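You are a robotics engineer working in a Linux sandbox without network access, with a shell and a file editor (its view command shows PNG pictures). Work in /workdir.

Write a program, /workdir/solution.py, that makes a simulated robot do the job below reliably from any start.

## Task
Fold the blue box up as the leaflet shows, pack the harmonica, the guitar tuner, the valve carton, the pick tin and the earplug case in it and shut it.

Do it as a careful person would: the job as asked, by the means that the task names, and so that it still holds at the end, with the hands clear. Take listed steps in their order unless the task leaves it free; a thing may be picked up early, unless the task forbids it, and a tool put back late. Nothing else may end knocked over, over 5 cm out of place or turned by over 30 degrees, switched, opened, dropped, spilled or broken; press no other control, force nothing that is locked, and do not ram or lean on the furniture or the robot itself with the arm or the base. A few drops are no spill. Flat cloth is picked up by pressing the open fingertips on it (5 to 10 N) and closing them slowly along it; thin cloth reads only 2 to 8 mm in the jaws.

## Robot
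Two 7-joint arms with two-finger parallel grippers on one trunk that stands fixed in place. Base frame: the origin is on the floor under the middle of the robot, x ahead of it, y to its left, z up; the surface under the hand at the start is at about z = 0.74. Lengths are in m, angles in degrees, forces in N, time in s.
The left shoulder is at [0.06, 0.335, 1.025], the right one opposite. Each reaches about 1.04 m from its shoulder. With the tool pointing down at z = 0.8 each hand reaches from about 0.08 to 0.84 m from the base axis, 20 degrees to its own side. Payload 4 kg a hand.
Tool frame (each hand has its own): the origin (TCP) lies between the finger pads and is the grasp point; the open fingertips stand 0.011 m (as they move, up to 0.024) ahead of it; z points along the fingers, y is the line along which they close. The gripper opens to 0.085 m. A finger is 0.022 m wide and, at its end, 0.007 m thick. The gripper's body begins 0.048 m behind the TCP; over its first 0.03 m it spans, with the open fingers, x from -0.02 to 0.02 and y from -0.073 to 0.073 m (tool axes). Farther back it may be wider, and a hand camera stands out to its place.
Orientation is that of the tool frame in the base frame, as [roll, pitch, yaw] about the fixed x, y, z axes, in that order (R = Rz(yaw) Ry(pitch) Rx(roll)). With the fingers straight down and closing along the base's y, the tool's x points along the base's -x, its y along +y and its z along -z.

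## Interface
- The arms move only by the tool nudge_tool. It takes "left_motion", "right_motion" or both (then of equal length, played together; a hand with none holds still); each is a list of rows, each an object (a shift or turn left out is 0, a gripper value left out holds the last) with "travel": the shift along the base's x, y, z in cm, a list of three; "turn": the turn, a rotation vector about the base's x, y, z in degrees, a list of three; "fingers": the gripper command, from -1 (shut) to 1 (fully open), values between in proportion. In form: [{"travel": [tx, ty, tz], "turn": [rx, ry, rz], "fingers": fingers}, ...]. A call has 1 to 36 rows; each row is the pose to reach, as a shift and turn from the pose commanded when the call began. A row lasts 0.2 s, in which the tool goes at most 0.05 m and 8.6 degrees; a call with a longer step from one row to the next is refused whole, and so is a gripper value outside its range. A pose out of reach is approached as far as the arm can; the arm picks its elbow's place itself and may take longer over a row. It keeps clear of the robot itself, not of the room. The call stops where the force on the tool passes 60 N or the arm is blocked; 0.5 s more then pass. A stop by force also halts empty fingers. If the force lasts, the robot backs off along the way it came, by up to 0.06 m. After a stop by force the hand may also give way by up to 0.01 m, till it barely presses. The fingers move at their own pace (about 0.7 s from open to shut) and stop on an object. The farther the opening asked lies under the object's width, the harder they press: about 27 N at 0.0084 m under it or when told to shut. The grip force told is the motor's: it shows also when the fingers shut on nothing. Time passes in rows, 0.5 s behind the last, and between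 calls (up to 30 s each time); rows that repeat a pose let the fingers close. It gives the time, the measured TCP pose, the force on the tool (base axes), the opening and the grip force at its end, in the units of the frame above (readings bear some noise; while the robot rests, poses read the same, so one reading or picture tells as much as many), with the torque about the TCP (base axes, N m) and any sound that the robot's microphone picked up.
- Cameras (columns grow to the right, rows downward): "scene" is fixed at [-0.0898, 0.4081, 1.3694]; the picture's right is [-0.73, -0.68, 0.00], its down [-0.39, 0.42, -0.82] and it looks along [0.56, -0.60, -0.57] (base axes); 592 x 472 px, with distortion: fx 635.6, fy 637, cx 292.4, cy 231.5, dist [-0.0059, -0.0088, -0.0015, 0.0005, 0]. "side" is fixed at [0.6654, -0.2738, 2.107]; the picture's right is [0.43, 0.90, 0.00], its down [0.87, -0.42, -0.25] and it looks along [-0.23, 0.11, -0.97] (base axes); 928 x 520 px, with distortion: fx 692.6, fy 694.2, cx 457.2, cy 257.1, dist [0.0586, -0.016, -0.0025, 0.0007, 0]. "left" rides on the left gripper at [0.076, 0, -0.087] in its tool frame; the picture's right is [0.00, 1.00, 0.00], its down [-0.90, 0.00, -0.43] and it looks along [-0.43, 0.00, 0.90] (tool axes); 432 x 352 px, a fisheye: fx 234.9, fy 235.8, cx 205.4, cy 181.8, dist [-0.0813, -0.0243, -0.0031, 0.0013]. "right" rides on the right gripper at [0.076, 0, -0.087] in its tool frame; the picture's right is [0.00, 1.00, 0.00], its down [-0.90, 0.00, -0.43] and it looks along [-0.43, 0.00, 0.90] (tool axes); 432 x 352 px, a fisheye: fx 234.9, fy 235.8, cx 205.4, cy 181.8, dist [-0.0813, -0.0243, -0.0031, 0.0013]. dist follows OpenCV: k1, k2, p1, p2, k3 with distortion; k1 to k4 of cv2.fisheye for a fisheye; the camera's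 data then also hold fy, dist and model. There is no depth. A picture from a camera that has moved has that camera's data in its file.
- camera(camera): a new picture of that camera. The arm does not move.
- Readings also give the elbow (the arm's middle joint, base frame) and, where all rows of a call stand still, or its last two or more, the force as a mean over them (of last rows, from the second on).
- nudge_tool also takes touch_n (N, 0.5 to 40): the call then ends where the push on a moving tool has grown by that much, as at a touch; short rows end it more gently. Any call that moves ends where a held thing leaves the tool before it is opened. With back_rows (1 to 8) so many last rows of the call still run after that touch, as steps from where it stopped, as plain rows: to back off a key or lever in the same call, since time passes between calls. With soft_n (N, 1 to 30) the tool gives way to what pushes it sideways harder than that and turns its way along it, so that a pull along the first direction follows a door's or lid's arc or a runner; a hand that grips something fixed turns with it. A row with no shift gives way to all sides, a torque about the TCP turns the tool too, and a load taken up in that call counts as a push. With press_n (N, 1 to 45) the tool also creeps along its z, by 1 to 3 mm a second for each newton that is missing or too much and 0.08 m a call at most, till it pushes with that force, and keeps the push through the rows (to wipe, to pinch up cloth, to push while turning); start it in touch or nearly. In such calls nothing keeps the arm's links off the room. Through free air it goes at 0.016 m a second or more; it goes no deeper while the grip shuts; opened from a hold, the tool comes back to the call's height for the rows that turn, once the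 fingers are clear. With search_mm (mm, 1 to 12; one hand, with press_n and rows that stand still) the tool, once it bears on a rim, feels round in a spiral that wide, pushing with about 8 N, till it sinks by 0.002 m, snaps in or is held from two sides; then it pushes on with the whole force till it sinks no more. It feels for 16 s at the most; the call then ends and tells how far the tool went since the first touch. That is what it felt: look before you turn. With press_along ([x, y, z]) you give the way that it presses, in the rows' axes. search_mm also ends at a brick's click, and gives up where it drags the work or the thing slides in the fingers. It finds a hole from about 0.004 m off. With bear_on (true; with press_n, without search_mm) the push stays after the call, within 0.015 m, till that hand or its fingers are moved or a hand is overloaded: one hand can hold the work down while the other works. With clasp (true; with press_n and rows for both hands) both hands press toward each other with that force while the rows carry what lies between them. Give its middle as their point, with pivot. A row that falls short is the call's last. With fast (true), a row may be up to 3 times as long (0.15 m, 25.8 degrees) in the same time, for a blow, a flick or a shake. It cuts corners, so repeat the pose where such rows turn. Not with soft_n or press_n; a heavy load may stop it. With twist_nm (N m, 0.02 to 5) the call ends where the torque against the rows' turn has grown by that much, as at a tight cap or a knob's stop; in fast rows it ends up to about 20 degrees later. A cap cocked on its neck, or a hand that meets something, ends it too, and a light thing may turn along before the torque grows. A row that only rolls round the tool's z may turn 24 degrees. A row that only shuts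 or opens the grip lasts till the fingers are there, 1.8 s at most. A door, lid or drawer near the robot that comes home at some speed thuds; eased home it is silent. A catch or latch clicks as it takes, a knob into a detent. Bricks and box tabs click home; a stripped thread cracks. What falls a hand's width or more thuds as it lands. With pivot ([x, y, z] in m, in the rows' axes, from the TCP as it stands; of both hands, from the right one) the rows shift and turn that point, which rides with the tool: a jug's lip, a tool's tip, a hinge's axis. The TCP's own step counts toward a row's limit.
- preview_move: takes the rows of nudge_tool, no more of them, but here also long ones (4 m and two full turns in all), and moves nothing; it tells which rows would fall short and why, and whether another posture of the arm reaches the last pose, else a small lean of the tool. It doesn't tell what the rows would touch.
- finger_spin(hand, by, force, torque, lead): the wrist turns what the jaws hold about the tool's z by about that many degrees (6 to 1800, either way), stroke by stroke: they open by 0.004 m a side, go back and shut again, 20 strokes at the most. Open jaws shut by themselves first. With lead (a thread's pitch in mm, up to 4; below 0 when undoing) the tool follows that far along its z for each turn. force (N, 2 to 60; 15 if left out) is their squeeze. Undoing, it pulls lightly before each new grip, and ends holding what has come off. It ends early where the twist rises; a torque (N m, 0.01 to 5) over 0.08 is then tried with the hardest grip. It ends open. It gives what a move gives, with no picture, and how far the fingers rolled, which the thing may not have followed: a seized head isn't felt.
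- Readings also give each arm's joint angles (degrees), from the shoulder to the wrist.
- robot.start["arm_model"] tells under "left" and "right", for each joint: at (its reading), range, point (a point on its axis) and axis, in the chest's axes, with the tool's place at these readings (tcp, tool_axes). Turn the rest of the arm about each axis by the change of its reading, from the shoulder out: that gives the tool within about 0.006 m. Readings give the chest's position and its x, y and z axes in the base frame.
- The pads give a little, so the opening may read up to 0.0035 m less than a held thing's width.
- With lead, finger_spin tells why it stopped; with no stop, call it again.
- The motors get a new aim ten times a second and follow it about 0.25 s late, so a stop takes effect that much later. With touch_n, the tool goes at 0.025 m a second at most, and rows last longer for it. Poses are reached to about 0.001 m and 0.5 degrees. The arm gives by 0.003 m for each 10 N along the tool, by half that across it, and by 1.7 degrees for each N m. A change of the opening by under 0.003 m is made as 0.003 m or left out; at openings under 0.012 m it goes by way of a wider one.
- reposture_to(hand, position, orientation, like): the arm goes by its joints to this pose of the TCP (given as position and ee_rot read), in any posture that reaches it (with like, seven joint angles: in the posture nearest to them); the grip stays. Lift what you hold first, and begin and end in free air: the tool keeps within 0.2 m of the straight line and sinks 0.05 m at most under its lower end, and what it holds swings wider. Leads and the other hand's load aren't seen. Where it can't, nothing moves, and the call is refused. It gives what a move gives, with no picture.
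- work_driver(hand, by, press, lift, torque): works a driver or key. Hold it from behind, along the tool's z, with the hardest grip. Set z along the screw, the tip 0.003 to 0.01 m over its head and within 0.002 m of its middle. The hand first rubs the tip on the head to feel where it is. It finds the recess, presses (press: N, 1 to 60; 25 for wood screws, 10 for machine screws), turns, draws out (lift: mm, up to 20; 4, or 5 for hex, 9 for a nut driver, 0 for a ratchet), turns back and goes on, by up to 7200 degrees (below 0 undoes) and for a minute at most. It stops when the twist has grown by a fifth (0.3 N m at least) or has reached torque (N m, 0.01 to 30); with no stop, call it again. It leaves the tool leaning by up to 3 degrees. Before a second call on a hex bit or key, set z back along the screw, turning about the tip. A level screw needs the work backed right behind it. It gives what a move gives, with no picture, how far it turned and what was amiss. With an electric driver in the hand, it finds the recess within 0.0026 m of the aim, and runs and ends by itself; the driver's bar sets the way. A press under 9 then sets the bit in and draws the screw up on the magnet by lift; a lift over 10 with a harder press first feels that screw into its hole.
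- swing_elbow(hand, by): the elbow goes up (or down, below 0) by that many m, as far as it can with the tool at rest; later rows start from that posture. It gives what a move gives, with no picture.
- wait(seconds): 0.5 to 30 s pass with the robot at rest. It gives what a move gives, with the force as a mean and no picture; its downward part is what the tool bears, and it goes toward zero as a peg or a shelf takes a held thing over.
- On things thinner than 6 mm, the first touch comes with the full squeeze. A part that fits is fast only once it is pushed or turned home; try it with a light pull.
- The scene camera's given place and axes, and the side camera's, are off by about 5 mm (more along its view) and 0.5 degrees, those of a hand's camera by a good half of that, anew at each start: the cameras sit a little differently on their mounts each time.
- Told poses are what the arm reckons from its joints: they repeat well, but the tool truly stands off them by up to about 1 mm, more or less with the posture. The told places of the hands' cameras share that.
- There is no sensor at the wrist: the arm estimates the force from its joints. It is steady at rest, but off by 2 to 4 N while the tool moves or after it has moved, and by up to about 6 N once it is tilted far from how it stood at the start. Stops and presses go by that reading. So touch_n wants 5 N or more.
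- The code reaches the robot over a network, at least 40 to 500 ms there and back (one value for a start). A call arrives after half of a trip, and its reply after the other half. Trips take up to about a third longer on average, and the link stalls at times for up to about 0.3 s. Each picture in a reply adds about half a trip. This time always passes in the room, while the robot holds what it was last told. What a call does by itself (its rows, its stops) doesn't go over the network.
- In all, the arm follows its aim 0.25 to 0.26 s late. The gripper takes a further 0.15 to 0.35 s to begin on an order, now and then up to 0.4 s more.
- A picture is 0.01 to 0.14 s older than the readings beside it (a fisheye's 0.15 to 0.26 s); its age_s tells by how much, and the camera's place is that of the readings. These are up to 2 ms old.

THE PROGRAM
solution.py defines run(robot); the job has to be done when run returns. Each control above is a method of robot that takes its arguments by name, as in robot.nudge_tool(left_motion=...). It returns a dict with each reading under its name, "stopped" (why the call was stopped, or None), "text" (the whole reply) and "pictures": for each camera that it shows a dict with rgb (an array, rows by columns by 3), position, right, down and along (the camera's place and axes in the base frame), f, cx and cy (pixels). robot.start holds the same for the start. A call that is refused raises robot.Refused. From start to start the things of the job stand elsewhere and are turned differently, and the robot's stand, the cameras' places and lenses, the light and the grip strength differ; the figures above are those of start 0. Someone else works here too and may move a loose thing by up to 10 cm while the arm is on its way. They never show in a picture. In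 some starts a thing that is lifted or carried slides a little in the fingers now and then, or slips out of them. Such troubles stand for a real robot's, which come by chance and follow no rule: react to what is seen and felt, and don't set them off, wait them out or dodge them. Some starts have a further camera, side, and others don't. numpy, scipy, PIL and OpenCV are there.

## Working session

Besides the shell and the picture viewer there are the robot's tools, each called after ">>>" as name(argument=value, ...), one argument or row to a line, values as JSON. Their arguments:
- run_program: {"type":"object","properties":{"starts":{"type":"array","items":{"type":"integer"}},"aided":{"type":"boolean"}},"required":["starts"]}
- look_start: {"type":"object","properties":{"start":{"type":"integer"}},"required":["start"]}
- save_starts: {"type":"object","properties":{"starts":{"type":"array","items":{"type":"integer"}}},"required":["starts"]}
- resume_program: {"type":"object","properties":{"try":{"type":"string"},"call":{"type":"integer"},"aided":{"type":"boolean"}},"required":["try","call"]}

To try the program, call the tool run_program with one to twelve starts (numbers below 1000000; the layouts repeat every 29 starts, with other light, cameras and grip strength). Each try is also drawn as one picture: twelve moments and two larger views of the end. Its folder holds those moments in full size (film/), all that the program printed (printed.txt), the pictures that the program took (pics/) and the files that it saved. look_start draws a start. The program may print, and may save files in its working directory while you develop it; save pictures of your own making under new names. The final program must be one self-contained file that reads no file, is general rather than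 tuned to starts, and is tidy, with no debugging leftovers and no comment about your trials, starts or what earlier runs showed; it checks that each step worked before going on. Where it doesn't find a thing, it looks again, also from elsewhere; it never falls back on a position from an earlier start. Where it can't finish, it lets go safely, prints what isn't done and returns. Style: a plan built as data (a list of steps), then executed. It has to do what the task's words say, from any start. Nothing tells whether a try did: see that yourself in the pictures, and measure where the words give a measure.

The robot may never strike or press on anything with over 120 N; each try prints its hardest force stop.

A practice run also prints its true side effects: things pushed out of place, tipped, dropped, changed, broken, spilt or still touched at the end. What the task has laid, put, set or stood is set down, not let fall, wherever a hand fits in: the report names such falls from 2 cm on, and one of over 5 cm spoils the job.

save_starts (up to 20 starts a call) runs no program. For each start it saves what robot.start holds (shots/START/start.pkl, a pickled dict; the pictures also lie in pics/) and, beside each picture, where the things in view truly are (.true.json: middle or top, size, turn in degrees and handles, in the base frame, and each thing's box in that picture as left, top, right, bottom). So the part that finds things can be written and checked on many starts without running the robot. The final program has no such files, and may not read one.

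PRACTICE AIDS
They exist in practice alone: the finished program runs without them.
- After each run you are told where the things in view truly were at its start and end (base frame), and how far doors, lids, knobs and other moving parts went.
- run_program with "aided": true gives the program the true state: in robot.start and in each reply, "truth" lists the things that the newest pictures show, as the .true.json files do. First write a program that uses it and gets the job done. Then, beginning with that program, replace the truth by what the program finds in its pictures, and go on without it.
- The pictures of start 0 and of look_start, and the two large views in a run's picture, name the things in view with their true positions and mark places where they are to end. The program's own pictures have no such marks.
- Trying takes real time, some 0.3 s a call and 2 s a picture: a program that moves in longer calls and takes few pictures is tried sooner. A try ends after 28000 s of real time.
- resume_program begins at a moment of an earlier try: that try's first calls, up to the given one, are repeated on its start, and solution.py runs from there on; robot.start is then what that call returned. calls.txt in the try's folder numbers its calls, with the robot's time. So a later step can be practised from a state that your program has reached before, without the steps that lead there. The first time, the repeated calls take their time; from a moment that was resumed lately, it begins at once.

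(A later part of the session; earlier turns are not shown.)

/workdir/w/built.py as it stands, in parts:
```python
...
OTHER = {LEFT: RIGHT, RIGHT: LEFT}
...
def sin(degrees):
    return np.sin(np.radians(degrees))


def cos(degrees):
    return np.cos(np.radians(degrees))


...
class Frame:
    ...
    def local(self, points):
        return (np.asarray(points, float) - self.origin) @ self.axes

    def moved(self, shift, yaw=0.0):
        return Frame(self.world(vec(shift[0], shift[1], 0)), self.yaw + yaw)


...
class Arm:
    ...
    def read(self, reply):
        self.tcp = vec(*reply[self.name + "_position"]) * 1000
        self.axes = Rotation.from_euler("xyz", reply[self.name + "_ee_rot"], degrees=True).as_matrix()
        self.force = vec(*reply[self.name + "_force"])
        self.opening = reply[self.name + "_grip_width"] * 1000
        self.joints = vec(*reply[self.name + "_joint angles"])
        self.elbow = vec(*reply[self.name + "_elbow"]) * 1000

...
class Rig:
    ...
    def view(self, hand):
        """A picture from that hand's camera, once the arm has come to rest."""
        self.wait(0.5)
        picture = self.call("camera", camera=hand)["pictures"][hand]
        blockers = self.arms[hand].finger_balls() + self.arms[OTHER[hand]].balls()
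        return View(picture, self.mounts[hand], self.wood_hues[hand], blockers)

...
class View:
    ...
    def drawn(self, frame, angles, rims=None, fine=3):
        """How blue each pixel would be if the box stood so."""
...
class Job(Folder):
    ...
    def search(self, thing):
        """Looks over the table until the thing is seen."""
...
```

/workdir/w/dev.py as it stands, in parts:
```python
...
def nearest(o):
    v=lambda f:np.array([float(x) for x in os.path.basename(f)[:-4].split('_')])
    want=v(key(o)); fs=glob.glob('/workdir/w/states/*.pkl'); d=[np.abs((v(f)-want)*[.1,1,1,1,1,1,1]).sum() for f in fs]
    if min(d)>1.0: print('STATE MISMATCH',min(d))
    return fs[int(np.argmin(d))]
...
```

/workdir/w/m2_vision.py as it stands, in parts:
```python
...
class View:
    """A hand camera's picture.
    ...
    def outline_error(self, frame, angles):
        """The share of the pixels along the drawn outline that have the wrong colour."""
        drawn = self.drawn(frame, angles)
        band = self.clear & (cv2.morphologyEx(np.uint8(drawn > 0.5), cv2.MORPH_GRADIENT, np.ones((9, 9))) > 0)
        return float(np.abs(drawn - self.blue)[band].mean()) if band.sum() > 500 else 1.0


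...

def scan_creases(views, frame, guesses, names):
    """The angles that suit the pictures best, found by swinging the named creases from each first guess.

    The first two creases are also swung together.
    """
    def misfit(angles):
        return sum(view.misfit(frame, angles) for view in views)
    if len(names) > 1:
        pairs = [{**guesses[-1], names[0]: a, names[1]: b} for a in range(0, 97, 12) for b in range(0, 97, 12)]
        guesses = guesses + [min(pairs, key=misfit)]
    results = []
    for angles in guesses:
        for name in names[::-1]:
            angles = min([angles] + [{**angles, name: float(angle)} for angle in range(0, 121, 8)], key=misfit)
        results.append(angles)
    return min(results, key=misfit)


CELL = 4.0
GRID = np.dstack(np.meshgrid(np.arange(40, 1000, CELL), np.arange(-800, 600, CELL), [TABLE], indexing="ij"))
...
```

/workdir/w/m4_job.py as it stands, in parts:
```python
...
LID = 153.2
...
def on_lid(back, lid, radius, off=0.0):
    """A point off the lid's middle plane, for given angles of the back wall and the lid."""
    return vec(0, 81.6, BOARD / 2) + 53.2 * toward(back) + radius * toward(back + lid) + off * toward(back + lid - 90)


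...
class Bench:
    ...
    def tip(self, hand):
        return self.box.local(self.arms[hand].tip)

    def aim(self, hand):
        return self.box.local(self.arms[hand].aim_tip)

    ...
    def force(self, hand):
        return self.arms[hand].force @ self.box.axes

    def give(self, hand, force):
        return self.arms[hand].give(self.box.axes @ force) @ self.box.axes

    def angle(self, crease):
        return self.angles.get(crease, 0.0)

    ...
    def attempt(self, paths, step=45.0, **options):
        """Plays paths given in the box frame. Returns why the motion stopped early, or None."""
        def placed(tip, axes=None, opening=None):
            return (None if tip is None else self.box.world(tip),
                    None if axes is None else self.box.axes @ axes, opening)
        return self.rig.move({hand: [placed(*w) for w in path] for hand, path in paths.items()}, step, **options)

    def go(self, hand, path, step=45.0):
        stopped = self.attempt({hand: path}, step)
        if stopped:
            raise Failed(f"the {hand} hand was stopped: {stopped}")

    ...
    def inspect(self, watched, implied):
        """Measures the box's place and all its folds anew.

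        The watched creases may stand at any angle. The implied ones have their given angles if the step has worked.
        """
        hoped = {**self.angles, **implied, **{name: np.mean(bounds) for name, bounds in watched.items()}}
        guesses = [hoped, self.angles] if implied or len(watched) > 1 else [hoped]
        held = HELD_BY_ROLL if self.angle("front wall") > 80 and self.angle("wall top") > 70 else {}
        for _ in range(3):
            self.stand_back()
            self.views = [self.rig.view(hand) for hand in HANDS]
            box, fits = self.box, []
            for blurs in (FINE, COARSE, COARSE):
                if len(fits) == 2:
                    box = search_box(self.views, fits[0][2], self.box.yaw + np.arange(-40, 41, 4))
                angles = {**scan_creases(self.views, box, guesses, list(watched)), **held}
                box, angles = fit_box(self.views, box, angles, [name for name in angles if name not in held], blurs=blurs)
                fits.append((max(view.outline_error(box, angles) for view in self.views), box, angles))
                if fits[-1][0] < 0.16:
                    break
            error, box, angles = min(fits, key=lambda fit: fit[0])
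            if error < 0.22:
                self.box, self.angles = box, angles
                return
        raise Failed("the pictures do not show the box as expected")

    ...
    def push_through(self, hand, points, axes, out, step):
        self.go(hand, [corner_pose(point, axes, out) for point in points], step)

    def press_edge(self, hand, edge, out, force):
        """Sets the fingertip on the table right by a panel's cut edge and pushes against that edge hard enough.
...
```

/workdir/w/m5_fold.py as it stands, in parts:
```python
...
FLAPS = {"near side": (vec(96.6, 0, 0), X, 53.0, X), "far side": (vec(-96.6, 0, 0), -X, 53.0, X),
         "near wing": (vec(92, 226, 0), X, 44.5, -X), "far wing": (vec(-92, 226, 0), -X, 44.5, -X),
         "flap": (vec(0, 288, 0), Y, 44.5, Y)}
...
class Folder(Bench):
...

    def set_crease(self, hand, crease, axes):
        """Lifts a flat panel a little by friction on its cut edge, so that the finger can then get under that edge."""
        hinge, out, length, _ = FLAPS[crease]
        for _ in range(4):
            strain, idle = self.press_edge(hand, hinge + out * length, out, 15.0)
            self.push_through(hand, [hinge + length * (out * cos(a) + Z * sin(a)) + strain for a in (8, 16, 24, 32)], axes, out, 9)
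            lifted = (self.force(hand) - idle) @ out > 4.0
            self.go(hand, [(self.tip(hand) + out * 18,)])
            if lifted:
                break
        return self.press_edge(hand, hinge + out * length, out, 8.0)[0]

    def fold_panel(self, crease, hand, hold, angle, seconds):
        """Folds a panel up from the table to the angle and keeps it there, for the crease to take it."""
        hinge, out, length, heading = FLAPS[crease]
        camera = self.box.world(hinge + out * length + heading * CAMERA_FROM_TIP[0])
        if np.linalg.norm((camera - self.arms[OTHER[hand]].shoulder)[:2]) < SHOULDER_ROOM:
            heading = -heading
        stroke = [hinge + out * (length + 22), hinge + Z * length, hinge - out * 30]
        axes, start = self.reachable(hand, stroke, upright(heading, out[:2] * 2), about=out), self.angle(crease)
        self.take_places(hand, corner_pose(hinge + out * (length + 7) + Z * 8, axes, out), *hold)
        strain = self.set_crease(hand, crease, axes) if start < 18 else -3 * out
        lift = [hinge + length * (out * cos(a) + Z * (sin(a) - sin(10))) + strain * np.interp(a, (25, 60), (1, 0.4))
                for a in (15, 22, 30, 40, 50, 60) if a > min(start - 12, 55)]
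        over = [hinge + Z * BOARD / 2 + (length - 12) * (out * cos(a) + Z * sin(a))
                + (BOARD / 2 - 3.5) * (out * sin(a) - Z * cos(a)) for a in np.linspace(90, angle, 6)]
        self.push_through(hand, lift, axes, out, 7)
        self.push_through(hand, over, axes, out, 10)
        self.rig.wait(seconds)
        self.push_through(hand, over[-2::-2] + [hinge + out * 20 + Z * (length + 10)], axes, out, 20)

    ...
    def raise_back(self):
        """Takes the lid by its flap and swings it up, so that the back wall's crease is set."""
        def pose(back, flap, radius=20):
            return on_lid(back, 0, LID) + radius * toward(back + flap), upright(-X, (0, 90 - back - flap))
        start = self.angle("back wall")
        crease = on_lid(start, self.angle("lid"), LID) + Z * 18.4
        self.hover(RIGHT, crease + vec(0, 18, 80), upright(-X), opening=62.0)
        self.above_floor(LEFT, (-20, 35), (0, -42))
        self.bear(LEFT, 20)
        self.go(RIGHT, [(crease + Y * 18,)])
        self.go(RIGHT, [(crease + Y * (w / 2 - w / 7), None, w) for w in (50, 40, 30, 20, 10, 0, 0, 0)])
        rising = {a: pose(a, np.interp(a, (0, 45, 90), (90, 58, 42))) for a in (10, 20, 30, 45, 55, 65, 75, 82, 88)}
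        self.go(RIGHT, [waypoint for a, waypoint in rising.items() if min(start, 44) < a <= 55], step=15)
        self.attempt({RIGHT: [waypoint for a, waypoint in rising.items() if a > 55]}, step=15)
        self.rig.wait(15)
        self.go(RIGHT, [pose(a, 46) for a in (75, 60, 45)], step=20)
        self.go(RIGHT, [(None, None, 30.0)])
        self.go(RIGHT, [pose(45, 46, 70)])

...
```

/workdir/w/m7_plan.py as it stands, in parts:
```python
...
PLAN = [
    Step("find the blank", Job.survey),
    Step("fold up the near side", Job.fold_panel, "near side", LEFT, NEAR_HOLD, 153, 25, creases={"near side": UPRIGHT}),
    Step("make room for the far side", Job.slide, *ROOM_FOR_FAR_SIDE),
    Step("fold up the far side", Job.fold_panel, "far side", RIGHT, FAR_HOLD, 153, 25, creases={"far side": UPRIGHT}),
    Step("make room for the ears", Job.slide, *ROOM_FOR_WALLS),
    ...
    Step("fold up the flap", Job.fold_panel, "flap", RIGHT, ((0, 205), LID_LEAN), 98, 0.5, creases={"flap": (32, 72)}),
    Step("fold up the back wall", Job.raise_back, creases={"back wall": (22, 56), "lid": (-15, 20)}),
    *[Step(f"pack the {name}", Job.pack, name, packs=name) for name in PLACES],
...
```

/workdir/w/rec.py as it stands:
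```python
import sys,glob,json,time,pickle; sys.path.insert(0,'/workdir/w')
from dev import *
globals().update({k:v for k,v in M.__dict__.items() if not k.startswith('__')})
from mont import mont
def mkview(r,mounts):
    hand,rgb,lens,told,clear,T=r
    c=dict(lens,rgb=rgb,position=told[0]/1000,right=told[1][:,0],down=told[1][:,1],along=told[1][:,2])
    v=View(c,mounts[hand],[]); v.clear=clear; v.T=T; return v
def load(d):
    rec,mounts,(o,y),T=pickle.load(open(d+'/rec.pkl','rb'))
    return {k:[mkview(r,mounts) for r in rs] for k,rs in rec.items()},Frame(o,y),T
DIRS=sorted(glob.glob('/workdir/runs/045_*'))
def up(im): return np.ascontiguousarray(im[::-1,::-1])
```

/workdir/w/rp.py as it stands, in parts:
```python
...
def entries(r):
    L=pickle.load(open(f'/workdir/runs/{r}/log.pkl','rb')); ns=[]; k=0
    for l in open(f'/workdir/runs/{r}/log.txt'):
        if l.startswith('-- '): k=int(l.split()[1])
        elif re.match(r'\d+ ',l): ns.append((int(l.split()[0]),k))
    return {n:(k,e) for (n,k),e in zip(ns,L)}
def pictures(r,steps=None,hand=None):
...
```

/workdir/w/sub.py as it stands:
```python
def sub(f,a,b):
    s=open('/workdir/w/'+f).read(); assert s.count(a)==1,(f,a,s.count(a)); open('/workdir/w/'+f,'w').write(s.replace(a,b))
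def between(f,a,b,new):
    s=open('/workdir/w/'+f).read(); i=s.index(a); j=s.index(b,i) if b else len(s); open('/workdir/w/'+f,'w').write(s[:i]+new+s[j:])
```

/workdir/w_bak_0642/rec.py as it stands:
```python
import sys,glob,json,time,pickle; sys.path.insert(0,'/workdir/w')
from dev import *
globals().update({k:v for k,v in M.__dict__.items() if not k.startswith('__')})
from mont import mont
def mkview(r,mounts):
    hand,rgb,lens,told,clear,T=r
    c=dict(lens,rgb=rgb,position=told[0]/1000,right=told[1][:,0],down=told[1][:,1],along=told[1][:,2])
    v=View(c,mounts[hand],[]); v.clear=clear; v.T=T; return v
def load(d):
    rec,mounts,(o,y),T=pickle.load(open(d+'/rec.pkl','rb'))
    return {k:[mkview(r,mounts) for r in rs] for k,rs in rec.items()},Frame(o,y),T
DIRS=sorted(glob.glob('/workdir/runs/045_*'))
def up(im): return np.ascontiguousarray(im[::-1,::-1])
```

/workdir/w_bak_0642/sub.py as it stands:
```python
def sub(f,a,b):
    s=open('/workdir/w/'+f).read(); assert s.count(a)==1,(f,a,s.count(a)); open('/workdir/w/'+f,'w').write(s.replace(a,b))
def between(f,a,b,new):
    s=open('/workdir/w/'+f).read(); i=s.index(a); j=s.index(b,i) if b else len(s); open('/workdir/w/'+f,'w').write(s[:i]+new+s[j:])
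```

```bash
cd /workdir/w && cat > t33.py <<'E'
import re,sys,glob,os
for f in sorted(sum([glob.glob(f'/workdir/runs/{p}_*/log.txt') for p in sys.argv[1:]],[])):
    txt=open(f).read(); row=[]
    for k,key in ((1,'rs'),(3,'ls'),(17,'llw'),(19,'rlw'),(20,'lf')):
        m=re.search(rf'^-- {k} .*?^== {k}:',txt,re.S|re.M)
        if not m: continue
        lifts=[]; hand='L' if k==1 else 'R'; prev=None; boxes=[]
        for l in m.group(0).split('\n'):
            g=re.match(rf'\d+  {hand}\[\s*([-\d.]+)\s+([-\d.]+)\s+([-\d.]+)\s*\] F\[(.*?)\]',l)
            if l.startswith('## box'): lifts.append('|')
            if not g: continue
            z=float(g.group(3)); a=re.search(rf' {key}=(-?\d+)',l)
            if prev is not None and prev<3 and z>15: lifts.append(a.group(1) if a else '0')
            prev=z
        b=re.findall(r'box\[\s*([-\d.]+)\s+([-\d.]+)\s*\]',m.group(0).split('## box')[0])
        row.append((' '.join(lifts[:-1])+' d%.0f'%max(abs(float(p[k==20])-float(b[0][k==20])) for p in b)).ljust(14 if k!=19 else 36))
    print(os.path.basename(os.path.dirname(f)).ljust(13),*row)
E
python t33.py 058 063 065
```

```text
058_start101  35 59 d1       34 61 d1       32 59 d2       1 34 53 d3                           35 61 d2      
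058_start113  34 59 d2       | | d0        
058_start87   35 60 d1       34 60 d2       4 36 55 d2     3 37 56 d2                           35 60 d1      
058_start89   45 62 d2       33 59 d3       33 57 d4       33 56 d2                             34 60 d1      
058_start90   36 61 d1       35 62 d3       31 59 d3       6 45 54 d4                           36 61 d1      
058_start91   34 61 d1       34 60 d2       32 58 d2       6 40 55 d3                           33 59 d1      
058_start92   36 62 d1       33 60 d2       32 56 d2       33 59 d2                             34 59 d2      
058_start94   35 60 d0       34 60 d1       32 58 d2       33 58 d1                             34 60 d2      
058_start95   35 61 d1       34 61 d2       6 39 60 d2     1 6 42 60 d2                         36 61 d1      
058_start96   37 62 d1       33 60 d3       8 39 58 d4     0 33 53 d4                           34 60 d2      
058_start98   42 60 d0       33 61 d3       31 57 d4       0 33 13 | 47 57 d2                   33 58 d2      
058_start99   35 60 d1       33 60 d2       34 59 d2       1 36 56 d3                           35 60 d2      
063_start30   34 59 d3       34 60 d1       5 37 56 d1     1 6 42 53 d3                         35 60 d1      
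063_start42   35 60 d1       33 61 d1       8 38 59 d2     4 38 56 d2                           34 60 d2      
063_start44   39 62 d0       34 62 d2       33 60 d2       7 44 57 d2                           35 60 d1      
063_start46   36 60 d1       34 62 d1       33 59 d2       2 37 58 d2                           36 60 d2      
063_start50   36 60 d1       33 60 d2       32 59 d3       3 36 53 d4                           35 60 d2      
063_start51   36 59 d1       34 60 d2       32 58 d2       0 33 44 d3                           34 60 d1      
063_start54   35 60 d1       32 58 d3       2 35 60 d2     4 6 7 6 6 | | 40 59 d5               36 62 d1      
063_start55   | | | d0      
063_start57   39 61 d0       35 62 d3       32 60 d3       5 42 55 d3                           35 62 d1      
063_start74   35 60 d1       33 60 d1       6 37 58 d2     2 36 54 d3                           33 60 d2      
063_start76   36 58 d2       33 59 d2       4 36 58 d4     34 12 | | 50 56 d4                   33 59 d2      
063_start77   36 59 d1       33 59 d3       33 59 d2       0 0 0 1 1 | 34 54 d3                 35 60 d1      
065_start31   39 61 d1       33 61 d3       34 60 d2       34 55 d3                             35 61 d1      
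065_start33   35 60 d2       35 61 d2       32 58 d3       0 3 38 51 d2                         35 59 d1      
065_start37   34 59 d1       34 61 d2       5 37 58 d2     2 35 54 d4                           35 61 d1      
065_start43   34 59 d2       34 61 d1       32 58 d2       0 2 36 52 d2                         36 60 d2      
065_start78   33 58 d1       33 60 d2       33 58 d3       2 35 58 d2                           34 62 d1      
065_start84   35 60 d1       34 60 d2       33 60 d3       5 38 56 d1                           34 58 d2      
```

```bash
cd /workdir/w && for r in ../runs/065_*; do echo $r; awk '/^-- /{s=$2} /out of reach/{print s": "$0}' $r/log.txt | sed 's/ [a-z]*=[-0-9]*//g; s/hand out of reach, approached as far as the arm can//' | cut -c1-170; done;  awk '/^-- 21/,/^== 21/' ../runs/065_start37/log.txt | sed 's/ fw=[0-9]*\| iw=[0-9]*\| lbe=[0-9]*\| lfe=[0-9]*\| ls=[0-9]*\| rbe=[0-9]*\| rfe=[0-9]*\| rs=[0-9]*\| wt=[0-9]*//g; s/ ns[-0-9].* fwg/ fwg/' | grep -v "^[0-9]*  box" | cut -c1-150; grep -h "^## box" ../runs/06[35]_*/log.txt | grep -o "bw[0-9/]* lid[-0-9/]*" | sort | uniq -c | sort -k1nr | awk '{printf "%s %s(%s); ",$2,$3,$1}'
```

```text
../runs/065_start31
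../runs/065_start33
0: 10  box[-4.2 -3.5]-0 SWING  right : row 1
../runs/065_start37
0: 10  box[-2.4 -1.2]0 SWING  right : row 1
../runs/065_start43
0: 10  box[-2.8 -2.9]0 SWING  right : row 1
0: 14  box[-2.8 -2.9]0 SWING ROOM109  right : row 1
0: 16  box[-2.8 -2.9]0 SWING  right : row 1
../runs/065_start78
0: 10  box[-2.3  1.6]-0 SWING  right : row 1
17: 273  box[-0.9 -0.1]-0 SWING right : row 1
17: 275  box[-0.9 -0.1]-0 SWING right : row 1
../runs/065_start84
0: 10  box[-2.7 -2.6]1 SWING  right : row 1
0: 12  box[-2.7 -2.6]1 SWING ROOM109  right : row 1
0: 16  box[-2.7 -2.6]1 SWING ROOM88  right : row 1
0: 18  box[-2.7 -2.6]1 SWING ROOM90  right : row 1
0: 20  box[-2.7 -2.6]1 SWING ROOM105  right : row 1
0: 22  box[-2.7 -2.6]1 SWING  right : row 1
-- 21 fold up the back wall
345  R[ -0.6 304.8  98.5] F[-1  2 -1] w62.4 box[-0.6 -0.5]-0 llw=97 lf=51 rlw=98
346  L[-19.5  34.   13.4] F[-1  0 -1] box[-0.6 -0.5]-0 lf=51
347  L[-19.1  34.4   5.6] F[-1 -1 19] box[-0.6 -0.5]-0 lf=51
348  R[ -0.1 304.6  19.7] F[0 2 0] w62.4 box[-0.6 -0.5]-0 lf=51
349  R[ -0.2 287.3  19.9] F[-4  3  2] w2.9 box[-0.6 -0.5]-0 lf=90
350  R[  0.2 192.5 187.8] F[-2  0 -2] w2.9 box[-0.6 -0.5]-0 bw=48 lid=10 lf=51
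351  R[  0.   75.2 221.4] F[-2  4 -6] w2.9 box[-0.6 -0.5]-0 bw=83 lf=40
353  R[ -0.1 226.1 166.5] F[-1  1  0] w2.9 box[-0.6 -0.5]-0 bw=44 lf=45
354  R[  0.2 226.  167.4] F[-1  1  0] w29.9 box[-0.6 -0.5]-0 bw=41 lf=46
355  R[ -0.2 225.9 215.9] F[-2  2 -2] w29.9 box[-0.6 -0.5]-0 bw=38 lf=46
356  L[  10.3 -211.4  200. ] F[1 0 0] box[-0.6 -0.5]-0 llw=97 lf=46 rlw=98
357  R[ 10.   69.5 219.2] F[-1  3  0] box[-0.6 -0.5]-0 bw=38 llw=97 lf=46 rlw=98
## box(476,-126,183) err(0.7,3.5,0.3) out 0.13 0.16 fwg96/97 nw99/98 flap37/46 bw25/38 lid21/-0
fold up the back wall: the lid stands at 21 degrees
362  R[  0.5 254.8 230. ] F[-1  3 -1] w61.9 box[-0.7 -3.5]-0 llw=97 lf=46 rlw=98
363  L[-19.2  33.7  14. ] F[0 0 0] box[-0.7 -3.5]-0 bw=38 lf=46
364  L[-19.2  34.2   5.6] F[-1  0 17] box[-0.7 -3.5]-0 bw=38 lf=46
365  R[  0.  254.8 150. ] F[-2  3 -2] w61.9 box[-0.7 -3.5]-0 bw=38 lf=46
366  R[ -0.  238.3 151.9] F[-1  5  1] w2.9 box[-0.7 -3.5]-0 bw=39 lf=52
367  R[  0.2 192.8 187.5] F[-2  2 -3] w2.9 box[-0.7 -3.5]-0 bw=53 lid=1 lf=55
368  R[  0.3  76.1 222.7] F[-1  5  2] w3.1 box[-0.7 -3.5]-0 bw=82 lf=43
370  R[ -0.1 225.3 166.6] F[1 2 0] w2.9 box[-0.7 -3.5]-0 bw=44 lf=46
371  R[ -0.4 226.7 167.4] F[-1  2 -1] w29.9 box[-0.7 -3.5]-0 bw=39 lf=46
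372  R[  0.2 225.7 216.7] F[-3  3 -2] w29.9 box[-0.7 -3.5]-0 bw=38 lf=46
373  L[  10.9 -211.   200.5] F[-1  0  1] box[ 0.3 -3.5]-0 llw=97 lf=46 rlw=98
374  R[ 10.1  69.2 263.9] F[-2  2 -2] box[ 0.3 -3.5]-0 llw=97 lf=46 rlw=98
## box(475,-124,183) err(0.4,2.1,0.4) out 0.14 0.11 fwg95/97 nw98/98 flap37/46 bw24/38 lid20/-0
== 21: call 378 t=925 wall=1041 llw=97 lf=46 rlw=98
bw39/38 lid-0/0(16); bw37/38 lid1/0(10); bw38/38 lid1/0(10); bw39/38 lid0/0(10); bw36/38 lid2/0(6); bw38/38 lid0/0(6); bw40/38 lid-1/0(6); bw90/88 lid91/93(6); bw37/38 lid2/0(5); bw39/38 lid-1/0(5); bw37/38 lid2/-0(4); bw39/39 lid0/0(4); bw39/39 lid1/0(4); bw36/38 lid2/-0(3); bw38/39 lid1/0(3); bw89/88 lid96/93(3); bw90/88 lid96/93(3); bw26/38 lid17/-0(2); bw26/38 lid18/-0(2); bw37/37 lid0/0(2); bw37/37 lid1/0(2); bw37/38 lid1/-0(2); bw38/38 lid1/-0(2); bw39/39 lid-0/0(2); bw24/38 lid20/-0(1); bw25/38 lid18/-0(1); bw25/38 lid19/-0(1); bw25/38 lid21/-0(1); bw36/38 lid3/0(1); bw37/37 lid-0/0(1); bw38/37 lid-0/0(1); bw38/37 lid-1/0(1); bw38/38 lid-0/-0(1); bw38/38 lid0/-0(1); bw38/38 lid2/0(1); bw39/38 lid-1/-0(1); bw40/38 lid-0/0(1); bw40/39 lid-0/0(1); bw89/88 lid120/93(1); bw89/88 lid91/93(1); bw89/88 lid96/94(1); bw90/88 lid104/94(1); bw91/88 lid104/94(1); bw91/88 lid96/92(1); bw91/88 lid96/93(1); bw93/88 lid96/94(1); 
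```

```bash
cd /workdir/w && python - <<'E'
from sub import *
between('m2_vision.py','def scan_creases','CELL = 4.0','''def scan_creases(views, frame, guesses, watched):
    """The angles that suit the pictures best, found by swinging the watched creases from each first guess.

    Two creases are also swung together.
    """
    def misfit(angles):
        return sum(view.misfit(frame, angles) for view in views)
    if len(watched) == 2:
        pairs = [{**guesses[-1], **dict(zip(watched, (a, b)))} for a in range(0, 97, 12) for b in range(0, 97, 12)]
        guesses = guesses + [min(pairs, key=misfit)]
    results = []
    for angles in guesses:
        for name, (_, most) in list(watched.items())[::-1]:
            angles = min([angles] + [{**angles, name: float(a)} for a in range(0, max(most, 96) + 1, 8)], key=misfit)
        results.append(angles)
    return min(results, key=misfit)


''')
sub('m4_job.py','''        guesses = [hoped, self.angles] if implied or len(watched) > 1 else [hoped]
''','''        guesses = [hoped, self.angles] if implied else [hoped]
''')
sub('m4_job.py','''scan_creases(self.views, box, guesses, list(watched)), **held}''','''scan_creases(self.views, box, guesses, watched), **held}''')
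sub('m4_job.py','''                if fits[-1][0] < 0.16:
                    break
''','''                again = scan_creases(self.views, box, [angles], watched)
                if fits[-1][0] < 0.16 and all(abs(again[name] - angles[name]) < 12 for name in watched):
                    break
''')
sub('m7_plan.py','''creases={"back wall": (22, 56), "lid": (-15, 20)})''','''creases={"back wall": (24, 54)})''')
sub('m5_fold.py','''crease = on_lid(start, self.angle("lid"), LID) + Z * 18.4''','''crease = on_lid(start, 0, LID) + Z * 18.4''')
between('m5_fold.py','    def set_crease','    def fold_panel','''    def set_crease(self, hand, crease, axes):
        """Lifts a flat panel a little by friction on its cut edge, so that the finger can then get under that edge.

        The holding hand leans against the push. As far as it yields, the card has moved with it.
        """
        hinge, out, length, _ = FLAPS[crease]
        holder = OTHER[hand]
        held, brace = self.tip(holder), self.give(holder, out * 9)
        for _ in range(4):
            strain, idle = self.press_edge(hand, hinge + out * length, out, 15.0)
            self.go(holder, [(self.aim(holder) + brace,)])
            arc = [hinge + length * (out * cos(a) + Z * sin(a)) + strain for a in (8, 16, 24, 32)]
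            self.push_through(hand, arc, axes, out, 9)
            lifted = (self.force(hand) - idle) @ out > 4.0
            self.attempt({hand: [(self.tip(hand) + out * 18,)], holder: [(self.aim(holder) - brace,)]})
            self.box = self.box.moved(self.tip(holder) - held)
            if lifted:
                break
        return self.press_edge(hand, hinge + out * length, out, 8.0)[0]

''')
E
cat > t34.py <<'E'
# replays single inspections: state after the step before, pictures of the first look after the step
from rp import *
import dev,time
M=dev.M
def state(run,k):
    txt=open(f'/workdir/runs/{run}/log.txt').read(); n=int(re.search(rf'^== {k}: call (\d+)',txt,re.M).group(1))
    E=entries(run); o=E[max(m for m in E if m<=n)][1][2]
    return pickle.load(open(dev.nearest(o),'rb'))[0]
for a in sys.argv[1:]:
    run,k=a.split(':'); k=int(k); j=state(run,k-1)
    if k in (21,28): j.angles.pop('lid',None)
    P=list(pictures(run,[k]))[:2]; T=P[1][5]
    vs={h:M.View(c,j.rig.mounts[h],j.rig.wood_hues[h],b) for n,_,h,c,b,_,_ in P}
    j.stand_back=lambda:None; j.rig.view=lambda h:vs[h]; t=time.time()
    j.inspect(M.PLAN[k].creases,M.PLAN[k].implied)
    print(a,j.box.local(np.array(T['blue box']['centre'])*1000)[:2],{n:round(j.angles[n]) for n in M.PLAN[k].creases},[round(v.outline_error(j.box,j.angles),2) for v in vs.values()],'%.1fs'%(time.time()-t))
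E
python t34.py 063_start54:19 063_start76:19 063_start77:19 065_start37:21 065_start84:28 063_start51:28 063_start51:15 063_start30:21 063_start30:28 063_start30:12
```

```text
063_start54:19 [-0.2  0.1] {'near wing': 1} [0.11, 0.05] 2.9s
063_start76:19 [-0.4 -0.9] {'near wing': 9} [0.11, 0.05] 2.9s
063_start77:19 [-0.9 -0.5] {'near wing': -1} [0.14, 0.06] 1.0s
065_start37:21 [-0.7  0.2] {'back wall': 39} [0.17, 0.06] 5.5s
065_start84:28 [-1.1  0.1] {'back wall': 90, 'lid': 96} [0.13, 0.07] 4.1s
063_start51:28 [-1.  -0.2] {'back wall': 89, 'lid': 96} [0.13, 0.05] 4.4s
063_start51:15 [-0.6  0.5] {'front wall': 50} [0.07, 0.06] 1.4s
063_start30:21 [ 1.5 -1.6] {'back wall': 39} [0.09, 0.07] 1.1s
063_start30:28 [ 0.9 -0.9] {'back wall': 90, 'lid': 91} [0.09, 0.06] 4.4s
063_start30:12 [1.3 1.1] {'inner wall': 101} [0.1, 0.06] 1.3s
```

```bash
cd /workdir/w && for r in ../runs/058_* ../runs/063_* ../runs/065_*; do echo -n "$(basename $r) "; awk '/^-- /{s=$2} /^## box/{for(i=1;i<=NF;i++) if($i=="out"){a=$(i+1);b=$(i+2)}; if(a>ma){ma=a;sa=s}; if(b>mb){mb=b;sb=s}} END{printf "L %s@%s R %s@%s | ", ma,sa,mb,sb}' $r/log.txt; done | fold -w 200; cat > t35.py <<'E'
from rp import *
import dev,time
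M=dev.M
exec(open('t34.py').read().split('for a in')[0].split('M=dev.M')[1])
ims=[]
for a in sys.argv[1:]:
    run,k=a.split(':'); k=int(k); j=state(run,k-1)
    P=list(pictures(run,[k]))[:2]
    vs={h:M.View(c,j.rig.mounts[h],j.rig.wood_hues[h],b) for n,_,h,c,b,_,_ in P}
    j.stand_back=lambda:None; j.rig.view=lambda h:vs[h]; j.inspect(M.PLAN[k].creases,M.PLAN[k].implied)
    v=vs['left']; d=v.drawn(j.box,j.angles)
    e=np.dstack([np.clip(d-v.blue,0,1),v.clear*0.2,np.clip(v.blue-d,0,1)])*255
    ims.append(np.hstack([v.rgb,e]))
Image.fromarray(np.uint8(np.vstack(ims))).resize((1296,528*len(ims))).save('/tmp/o.png')
E
python t35.py 065_start37:21 063_start77:19
```

```text
058_start101 L 0.12@15 R 0.09@3 | 058_start113 L 0.07@1 R 0.07@1 | 058_start87 L 0.12@16 R 0.11@3 | 058_start89 L 0.14@16 R 0.11@3 | 058_start90 L 0.13@15 R 0.12@5 | 058_start91 L 0.50@22 R 0.51@22 | 
058_start92 L 0.12@3 R 0.11@3 | 058_start94 L 0.14@27 R 0.11@3 | 058_start95 L 0.13@16 R 0.17@3 | 058_start96 L 0.14@16 R 0.12@4 | 058_start98 L 0.13@15 R 0.14@13 | 058_start99 L 0.15@17 R 0.11@21 | 0
63_start30 L 0.12@4 R 0.11@3 | 063_start42 L 0.13@17 R 0.11@3 | 063_start44 L 0.13@16 R 0.13@13 | 063_start46 L 0.14@19 R 0.10@3 | 063_start50 L 0.13@18 R 0.11@3 | 063_start51 L 0.15@19 R 0.11@3 | 063
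_start54 L 0.16@19 R 0.12@19 | 063_start55 L 0.07@0 R 0.05@0 | 063_start57 L 0.15@19 R 0.10@3 | 063_start74 L 0.16@17 R 0.12@13 | 063_start76 L 0.15@19 R 0.11@3 | 063_start77 L 0.16@19 R 0.11@3 | 065_
start31 L 0.15@16 R 0.13@13 | 065_start33 L 0.13@5 R 0.12@4 | 065_start37 L 0.18@16 R 0.16@21 | 065_start43 L 0.13@17 R 0.10@4 | 065_start78 L 0.16@19 R 0.11@3 | 065_start84 L 0.15@17 R 0.13@28 | 
```

View /tmp/o.png

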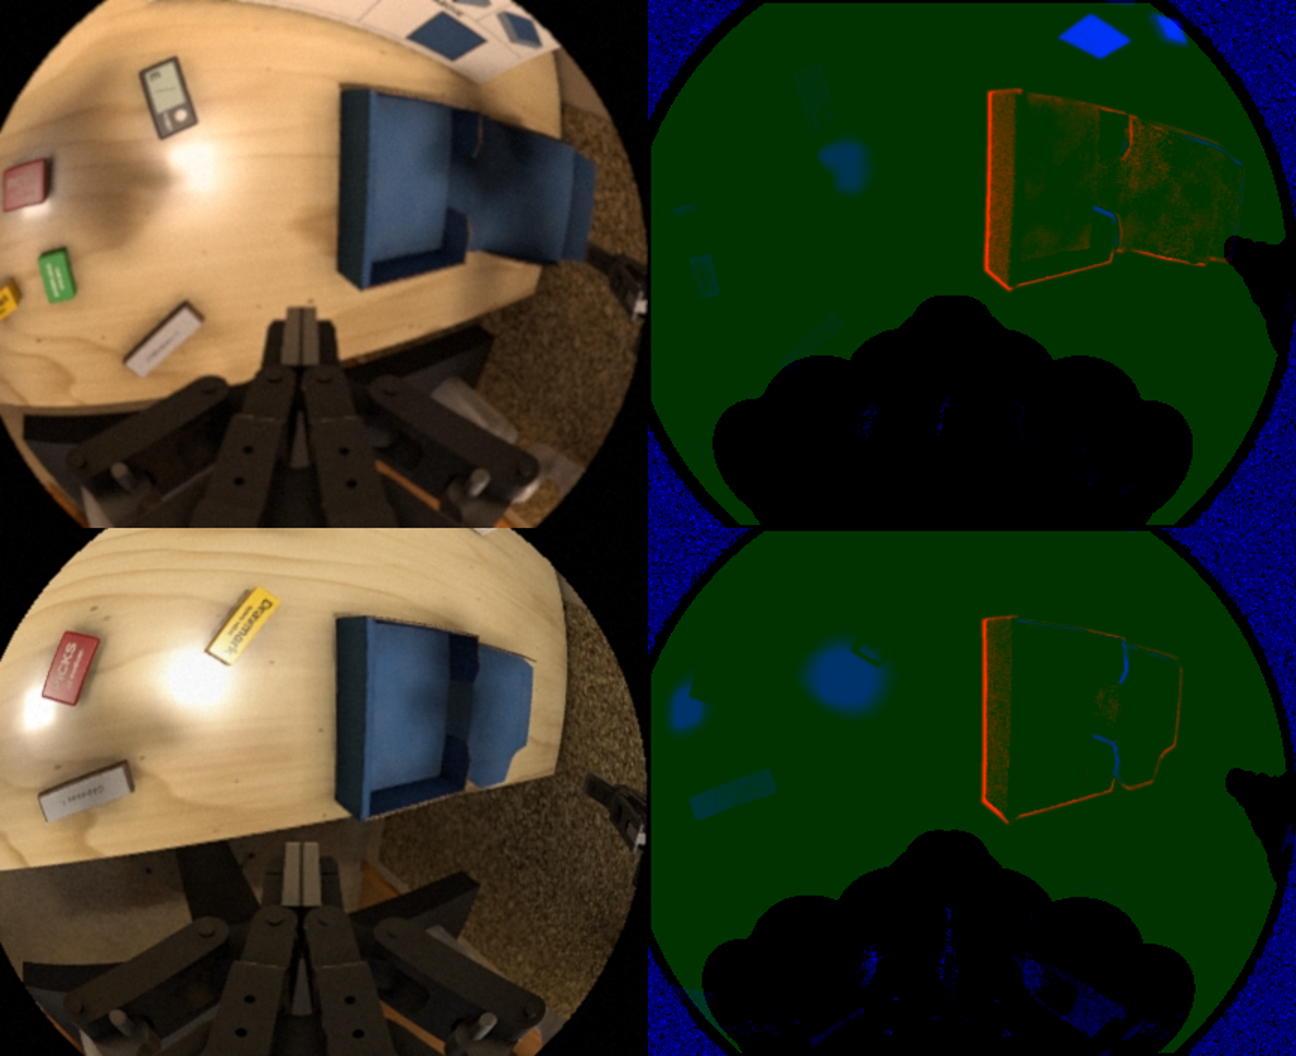

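```bash
cd /workdir/w && python - <<'E'
from sub import *
sub('m4_job.py','if error < 0.22:','if error < 0.3:')
E
cat > ../solution.py <<'E'
import sys; sys.path.insert(0,'/workdir/w')
import full
def run(robot): full.run(robot,stop=21)
E
grep -H "^== 16" ../runs/063_start{54,76,77}/log.txt | cut -c1-80
```

```text
../runs/063_start54/log.txt:== 16: call 266 t=617 wall=696 fw=90 iw=86 lbe=87 ls
../runs/063_start76/log.txt:== 16: call 260 t=660 wall=706 fw=90 iw=86 lbe=86 ls
../runs/063_start77/log.txt:== 16: call 270 t=634 wall=688 fw=90 iw=86 lbe=87 ls
```

>>> resume_program(
  try="063_start54",
  call=266,
  aided=true,
)

```text
start 54: the program ran to its end; ended at 910 s after 121 calls; force stops 0; side effects: none; picture: runs/066_start54/film.png
truly, at the start (base frame, m): blue box middle [0.556, -0.241, 0.741], turned -165.0 degrees; harmonica middle [0.392, 0.136, 0.749], turned -92.0 degrees; blue box inside top [0.556, -0.243, 0.743], turned -165.0 degrees; guitar tuner middle [0.634, 0.142, 0.748], turned 51.0 degrees; valve carton middle [0.462, 0.092, 0.752], turned 86.0 degrees; pick tin middle [0.428, 0.243, 0.749], turned -34.0 degrees; earplug case middle [0.482, 0.009, 0.749], turned 126.0 degrees; blue box right side middle [0.437, -0.273, 0.741], turned to 0.0 degrees (shut 90.0, open 0.0); blue box front wall middle [0.528, -0.136, 0.741], turned to -0.0 degrees (shut 90.0, open 0.0); blue box right front ear middle [0.41, -0.169, 0.741], turned to -0.0 degrees (shut 90.0, open 0.0); blue box wall top middle [0.521, -0.108, 0.741], turned to -0.0 degrees (shut 90.0, open 0.0); blue box inner wall middle [0.513, -0.079, 0.741], turned to -0.0 degrees (shut 90.0, open 0.0); blue box back wall middle [0.584, -0.346, 0.741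], turned to -0.0 degrees (shut 90.0, open 0.0); blue box right back ear middle [0.465, -0.377, 0.741], turned to 0.0 degrees (shut 90.0, open 0.0); blue box left side middle [0.675, -0.21, 0.741], turned to 0.0 degrees (shut 90.0, open 0.0); blue box left front ear middle [0.647, -0.106, 0.741], turned to -0.0 degrees (shut 90.0, open 0.0)
truly, at the end (base frame, m): blue box middle [0.473, -0.173, 0.741], turned -176.0 degrees; harmonica middle [0.392, 0.136, 0.749], turned -92.0 degrees; blue box inside top [0.473, -0.175, 0.743], turned -176.0 degrees; guitar tuner middle [0.634, 0.142, 0.748], turned 51.0 degrees; valve carton middle [0.462, 0.092, 0.752], turned 86.0 degrees; pick tin middle [0.428, 0.243, 0.749], turned -34.0 degrees; earplug case middle [0.482, 0.009, 0.749], turned 126.0 degrees; blue box right lid wing middle [0.396, -0.351, 0.841], turned to 98.5 degrees (shut 90.0, open 0.0); blue box lid flap middle [0.49, -0.416, 0.894], turned to 46.3 degrees (shut 90.0, open 0.0); blue box lid middle [0.486, -0.355, 0.823], turned to 0.1 degrees (shut 90.0, open 0.0); blue box left lid wing middle [0.574, -0.338, 0.841], turned to 98.4 degrees (shut 90.0, open 0.0); blue box wall top middle [0.467, -0.095, 0.794], turned to 92.0 degrees (shut 90.0, open 0.0); blue box right back ear middle [0.411, -0.257, 0.768], turned to 87.6 degrees (shut 90.0, open 0.0); blue box back wall middle [0.48, -0.275, 0.758], turned to 39.1 degrees (shut 90.0, open 0.0); blue box left back ear middle [0.546, -0.247, 0.768], turned to 87.7 degrees (shut 90.0, open 0.0); blue box front wall middle [0.467, -0.092, 0.768], turned to 89.5 degrees (shut 90.0, open 0.0)
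truly, parts that move: blue box right side turns from 90 (shut) to 0 (open) degrees: 0 at the start, 0 to 144.4 on the way, 89.6 at the end; blue box front wall turns from 90 (shut) to 0 (open) degrees: -0 at the start, -0.1 to 90.5 on the way, 89.5 at the end; blue box right front ear turns from 90 (shut) to 0 (open) degrees: -0 at the start, -23 to 146.2 on the way, 89.6 at the end; blue box wall top turns from 90 (shut) to 0 (open) degrees: -0 at the start, -0 to 95 on the way, 92 at the end; blue box inner wall turns from 90 (shut) to 0 (open) degrees: -0 at the start, -0 to 147.5 on the way, 87.2 at the end; blue box back wall turns from 90 (shut) to 0 (open) degrees: -0 at the start, -0.4 to 84.6 on the way, 39.1 at the end; blue box right back ear turns from 90 (shut) to 0 (open) degrees: 0 at the start, -22.9 to 147.8 on the way, 87.6 at the end; blue box left side turns from 90 (shut) to 0 (open) degrees: 0 at the start, 0 to 143.7 on the way, 89.5 at the end
done t=909 wall=275
```

>>> resume_program(
  try="063_start76",
  call=260,
  aided=true,
)

```text
start 76: the program ran to its end; ended at 897 s after 88 calls; force stops 0; side effects: none; picture: runs/067_start76/film.png
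truly, at the start (base frame, m): blue box middle [0.597, -0.159, 0.741], turned -174.0 degrees; harmonica middle [0.409, 0.067, 0.749], turned -107.0 degrees; blue box inside top [0.598, -0.161, 0.743], turned -174.0 degrees; guitar tuner middle [0.695, 0.081, 0.748], turned -40.0 degrees; valve carton middle [0.571, 0.193, 0.752], turned 35.0 degrees; pick tin middle [0.498, 0.092, 0.749], turned 106.0 degrees; earplug case middle [0.464, 0.256, 0.749], turned 116.0 degrees; blue box right side middle [0.475, -0.171, 0.741], turned to 0.0 degrees (shut 90.0, open 0.0); blue box right front ear middle [0.465, -0.064, 0.741], turned to -0.0 degrees (shut 90.0, open 0.0); blue box right back ear middle [0.486, -0.278, 0.741], turned to 0.0 degrees (shut 90.0, open 0.0); blue box front wall middle [0.587, -0.052, 0.741], turned to -0.0 degrees (shut 90.0, open 0.0); folded orange t-shirt middle [0.513, 0.441, 0.771], turned -89.0 degrees; blue box wall top middle [0.584, -0.022, 0.741], turned to -0.0 degrees (shut 90.0, open 0.0); blue box back wall middle [0.608, -0.267, 0.741], turned to -0.0 degrees (shut 90.0, open 0.0); blue box inner wall middle [0.581, 0.007, 0.741], turned to -0.0 degrees (shut 90.0, open 0.0); folded orange t-shirt middle [0.523, 0.445, 0.75], turned -91.0 degrees
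truly, at the end (base frame, m): blue box middle [0.499, -0.181, 0.741], turned -178.0 degrees; harmonica middle [0.406, 0.068, 0.749], turned -111.0 degrees; blue box inside top [0.499, -0.182, 0.743], turned -178.0 degrees; guitar tuner middle [0.695, 0.081, 0.748], turned -40.0 degrees; valve carton middle [0.571, 0.193, 0.752], turned 35.0 degrees; pick tin middle [0.498, 0.092, 0.749], turned 106.0 degrees; earplug case middle [0.464, 0.256, 0.749], turned 116.0 degrees; blue box right lid wing middle [0.417, -0.356, 0.841], turned to 98.9 degrees (shut 90.0, open 0.0); blue box lid flap middle [0.508, -0.424, 0.893], turned to 46.4 degrees (shut 90.0, open 0.0); blue box lid middle [0.506, -0.363, 0.823], turned to 0.1 degrees (shut 90.0, open 0.0); blue box left lid wing middle [0.594, -0.349, 0.841], turned to 99.2 degrees (shut 90.0, open 0.0); blue box wall top middle [0.496, -0.102, 0.794], turned to 92.4 degrees (shut 90.0, open 0.0); blue box right back ear middle [0.435, -0.263, 0.768], turned to 87.6 degrees (shut 90.0, open 0.0); blue box back wall middle [0.503, -0.283, 0.758], turned to 38.8 degrees (shut 90.0, open 0.0); blue box left back ear middle [0.569, -0.258, 0.768], turned to 86.3 degrees (shut 90.0, open 0.0); blue box front wall middle [0.496, -0.099, 0.768], turned to 89.5 degrees (shut 90.0, open 0.0)
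truly, parts that move: blue box right side turns from 90 (shut) to 0 (open) degrees: 0 at the start, 0 to 146.6 on the way, 89.7 at the end; blue box right front ear turns from 90 (shut) to 0 (open) degrees: -0 at the start, -27.9 to 146.6 on the way, 89.6 at the end; blue box right back ear turns from 90 (shut) to 0 (open) degrees: 0 at the start, -27.9 to 148.4 on the way, 87.6 at the end; blue box front wall turns from 90 (shut) to 0 (open) degrees: -0 at the start, -0.1 to 90.5 on the way, 89.5 at the end; blue box wall top turns from 90 (shut) to 0 (open) degrees: -0 at the start, -0 to 95 on the way, 92.4 at the end; blue box back wall turns from 90 (shut) to 0 (open) degrees: -0 at the start, -0.4 to 84.2 on the way, 38.8 at the end; blue box inner wall turns from 90 (shut) to 0 (open) degrees: -0 at the start, -0 to 148.9 on the way, 86.9 at the end; blue box right lid wing turns from 90 (shut) to 0 (open) degrees: 0 at the start, 0 to 164.7 on the way, 98.9 at the end
done t=896 wall=210
```

>>> resume_program(
  try="063_start77",
  call=270,
  aided=true,
)

```text
start 77: the program ran to its end; ended at 857 s after 87 calls; force stops 0; side effects: none; picture: runs/068_start77/film.png
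truly, at the start (base frame, m): blue box middle [0.561, -0.227, 0.741], turned 177.0 degrees; harmonica middle [0.466, 0.181, 0.749], turned 99.0 degrees; blue box inside top [0.561, -0.229, 0.743], turned 177.0 degrees; guitar tuner middle [0.763, 0.099, 0.748], turned 64.0 degrees; valve carton middle [0.596, 0.031, 0.752], turned 146.0 degrees; pick tin middle [0.578, 0.184, 0.749], turned -24.0 degrees; earplug case middle [0.736, 0.009, 0.749], turned -159.0 degrees; blue box right side middle [0.438, -0.222, 0.741], turned to 0.0 degrees (shut 90.0, open 0.0); blue box front wall middle [0.566, -0.119, 0.741], turned to -0.0 degrees (shut 90.0, open 0.0); blue box right front ear middle [0.443, -0.115, 0.741], turned to -0.0 degrees (shut 90.0, open 0.0); blue box wall top middle [0.567, -0.089, 0.741], turned to -0.0 degrees (shut 90.0, open 0.0); blue box inner wall middle [0.569, -0.06, 0.741], turned to -0.0 degrees (shut 90.0, open 0.0); blue box back wall middle [0.556, -0.336, 0.741], turned to -0.0 degrees (shut 90.0, open 0.0); blue box right back ear middle [0.434, -0.329, 0.741], turned to 0.0 degrees (shut 90.0, open 0.0); blue box left side middle [0.684, -0.233, 0.741], turned to 0.0 degrees (shut 90.0, open 0.0); blue box left front ear middle [0.689, -0.126, 0.741], turned to -0.0 degrees (shut 90.0, open 0.0)
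truly, at the end (base frame, m): blue box middle [0.515, -0.156, 0.741], turned -177.0 degrees; harmonica middle [0.466, 0.181, 0.749], turned 99.0 degrees; blue box inside top [0.516, -0.158, 0.743], turned -177.0 degrees; guitar tuner middle [0.763, 0.099, 0.748], turned 64.0 degrees; valve carton middle [0.596, 0.031, 0.752], turned 146.0 degrees; pick tin middle [0.578, 0.184, 0.749], turned -24.0 degrees; earplug case middle [0.736, 0.009, 0.749], turned -159.0 degrees; blue box right lid wing middle [0.435, -0.333, 0.84], turned to 98.8 degrees (shut 90.0, open 0.0); blue box lid middle [0.525, -0.339, 0.822], turned to 0.1 degrees (shut 90.0, open 0.0); blue box lid flap middle [0.528, -0.4, 0.892], turned to 46.1 degrees (shut 90.0, open 0.0); blue box left lid wing middle [0.613, -0.324, 0.84], turned to 98.3 degrees (shut 90.0, open 0.0); blue box wall top middle [0.511, -0.078, 0.794], turned to 92.2 degrees (shut 90.0, open 0.0); blue box right back ear middle [0.452, -0.239, 0.768], turned to 87.6 degrees (shut 90.0, open 0.0); blue box back wall middle [0.521, -0.258, 0.758], turned to 38.6 degrees (shut 90.0, open 0.0); blue box left back ear middle [0.587, -0.232, 0.768], turned to 87.0 degrees (shut 90.0, open 0.0); blue box front wall middle [0.511, -0.074, 0.768], turned to 89.5 degrees (shut 90.0, open 0.0)
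truly, parts that move: blue box right side turns from 90 (shut) to 0 (open) degrees: 0 at the start, 0 to 146.8 on the way, 89.7 at the end; blue box front wall turns from 90 (shut) to 0 (open) degrees: -0 at the start, -0.1 to 90.5 on the way, 89.5 at the end; blue box right front ear turns from 90 (shut) to 0 (open) degrees: -0 at the start, -27.9 to 148.8 on the way, 89.6 at the end; blue box wall top turns from 90 (shut) to 0 (open) degrees: -0 at the start, -0 to 95 on the way, 92.2 at the end; blue box inner wall turns from 90 (shut) to 0 (open) degrees: -0 at the start, -0 to 152 on the way, 87 at the end; blue box back wall turns from 90 (shut) to 0 (open) degrees: -0 at the start, -0.4 to 83.9 on the way, 38.6 at the end; blue box right back ear turns from 90 (shut) to 0 (open) degrees: 0 at the start, -27.9 to 147.8 on the way, 87.6 at the end; blue box left side turns from 90 (shut) to 0 (open) degrees: 0 at the start, 0 to 143.8 on the way, 89.6 at the end
done t=857 wall=179
```

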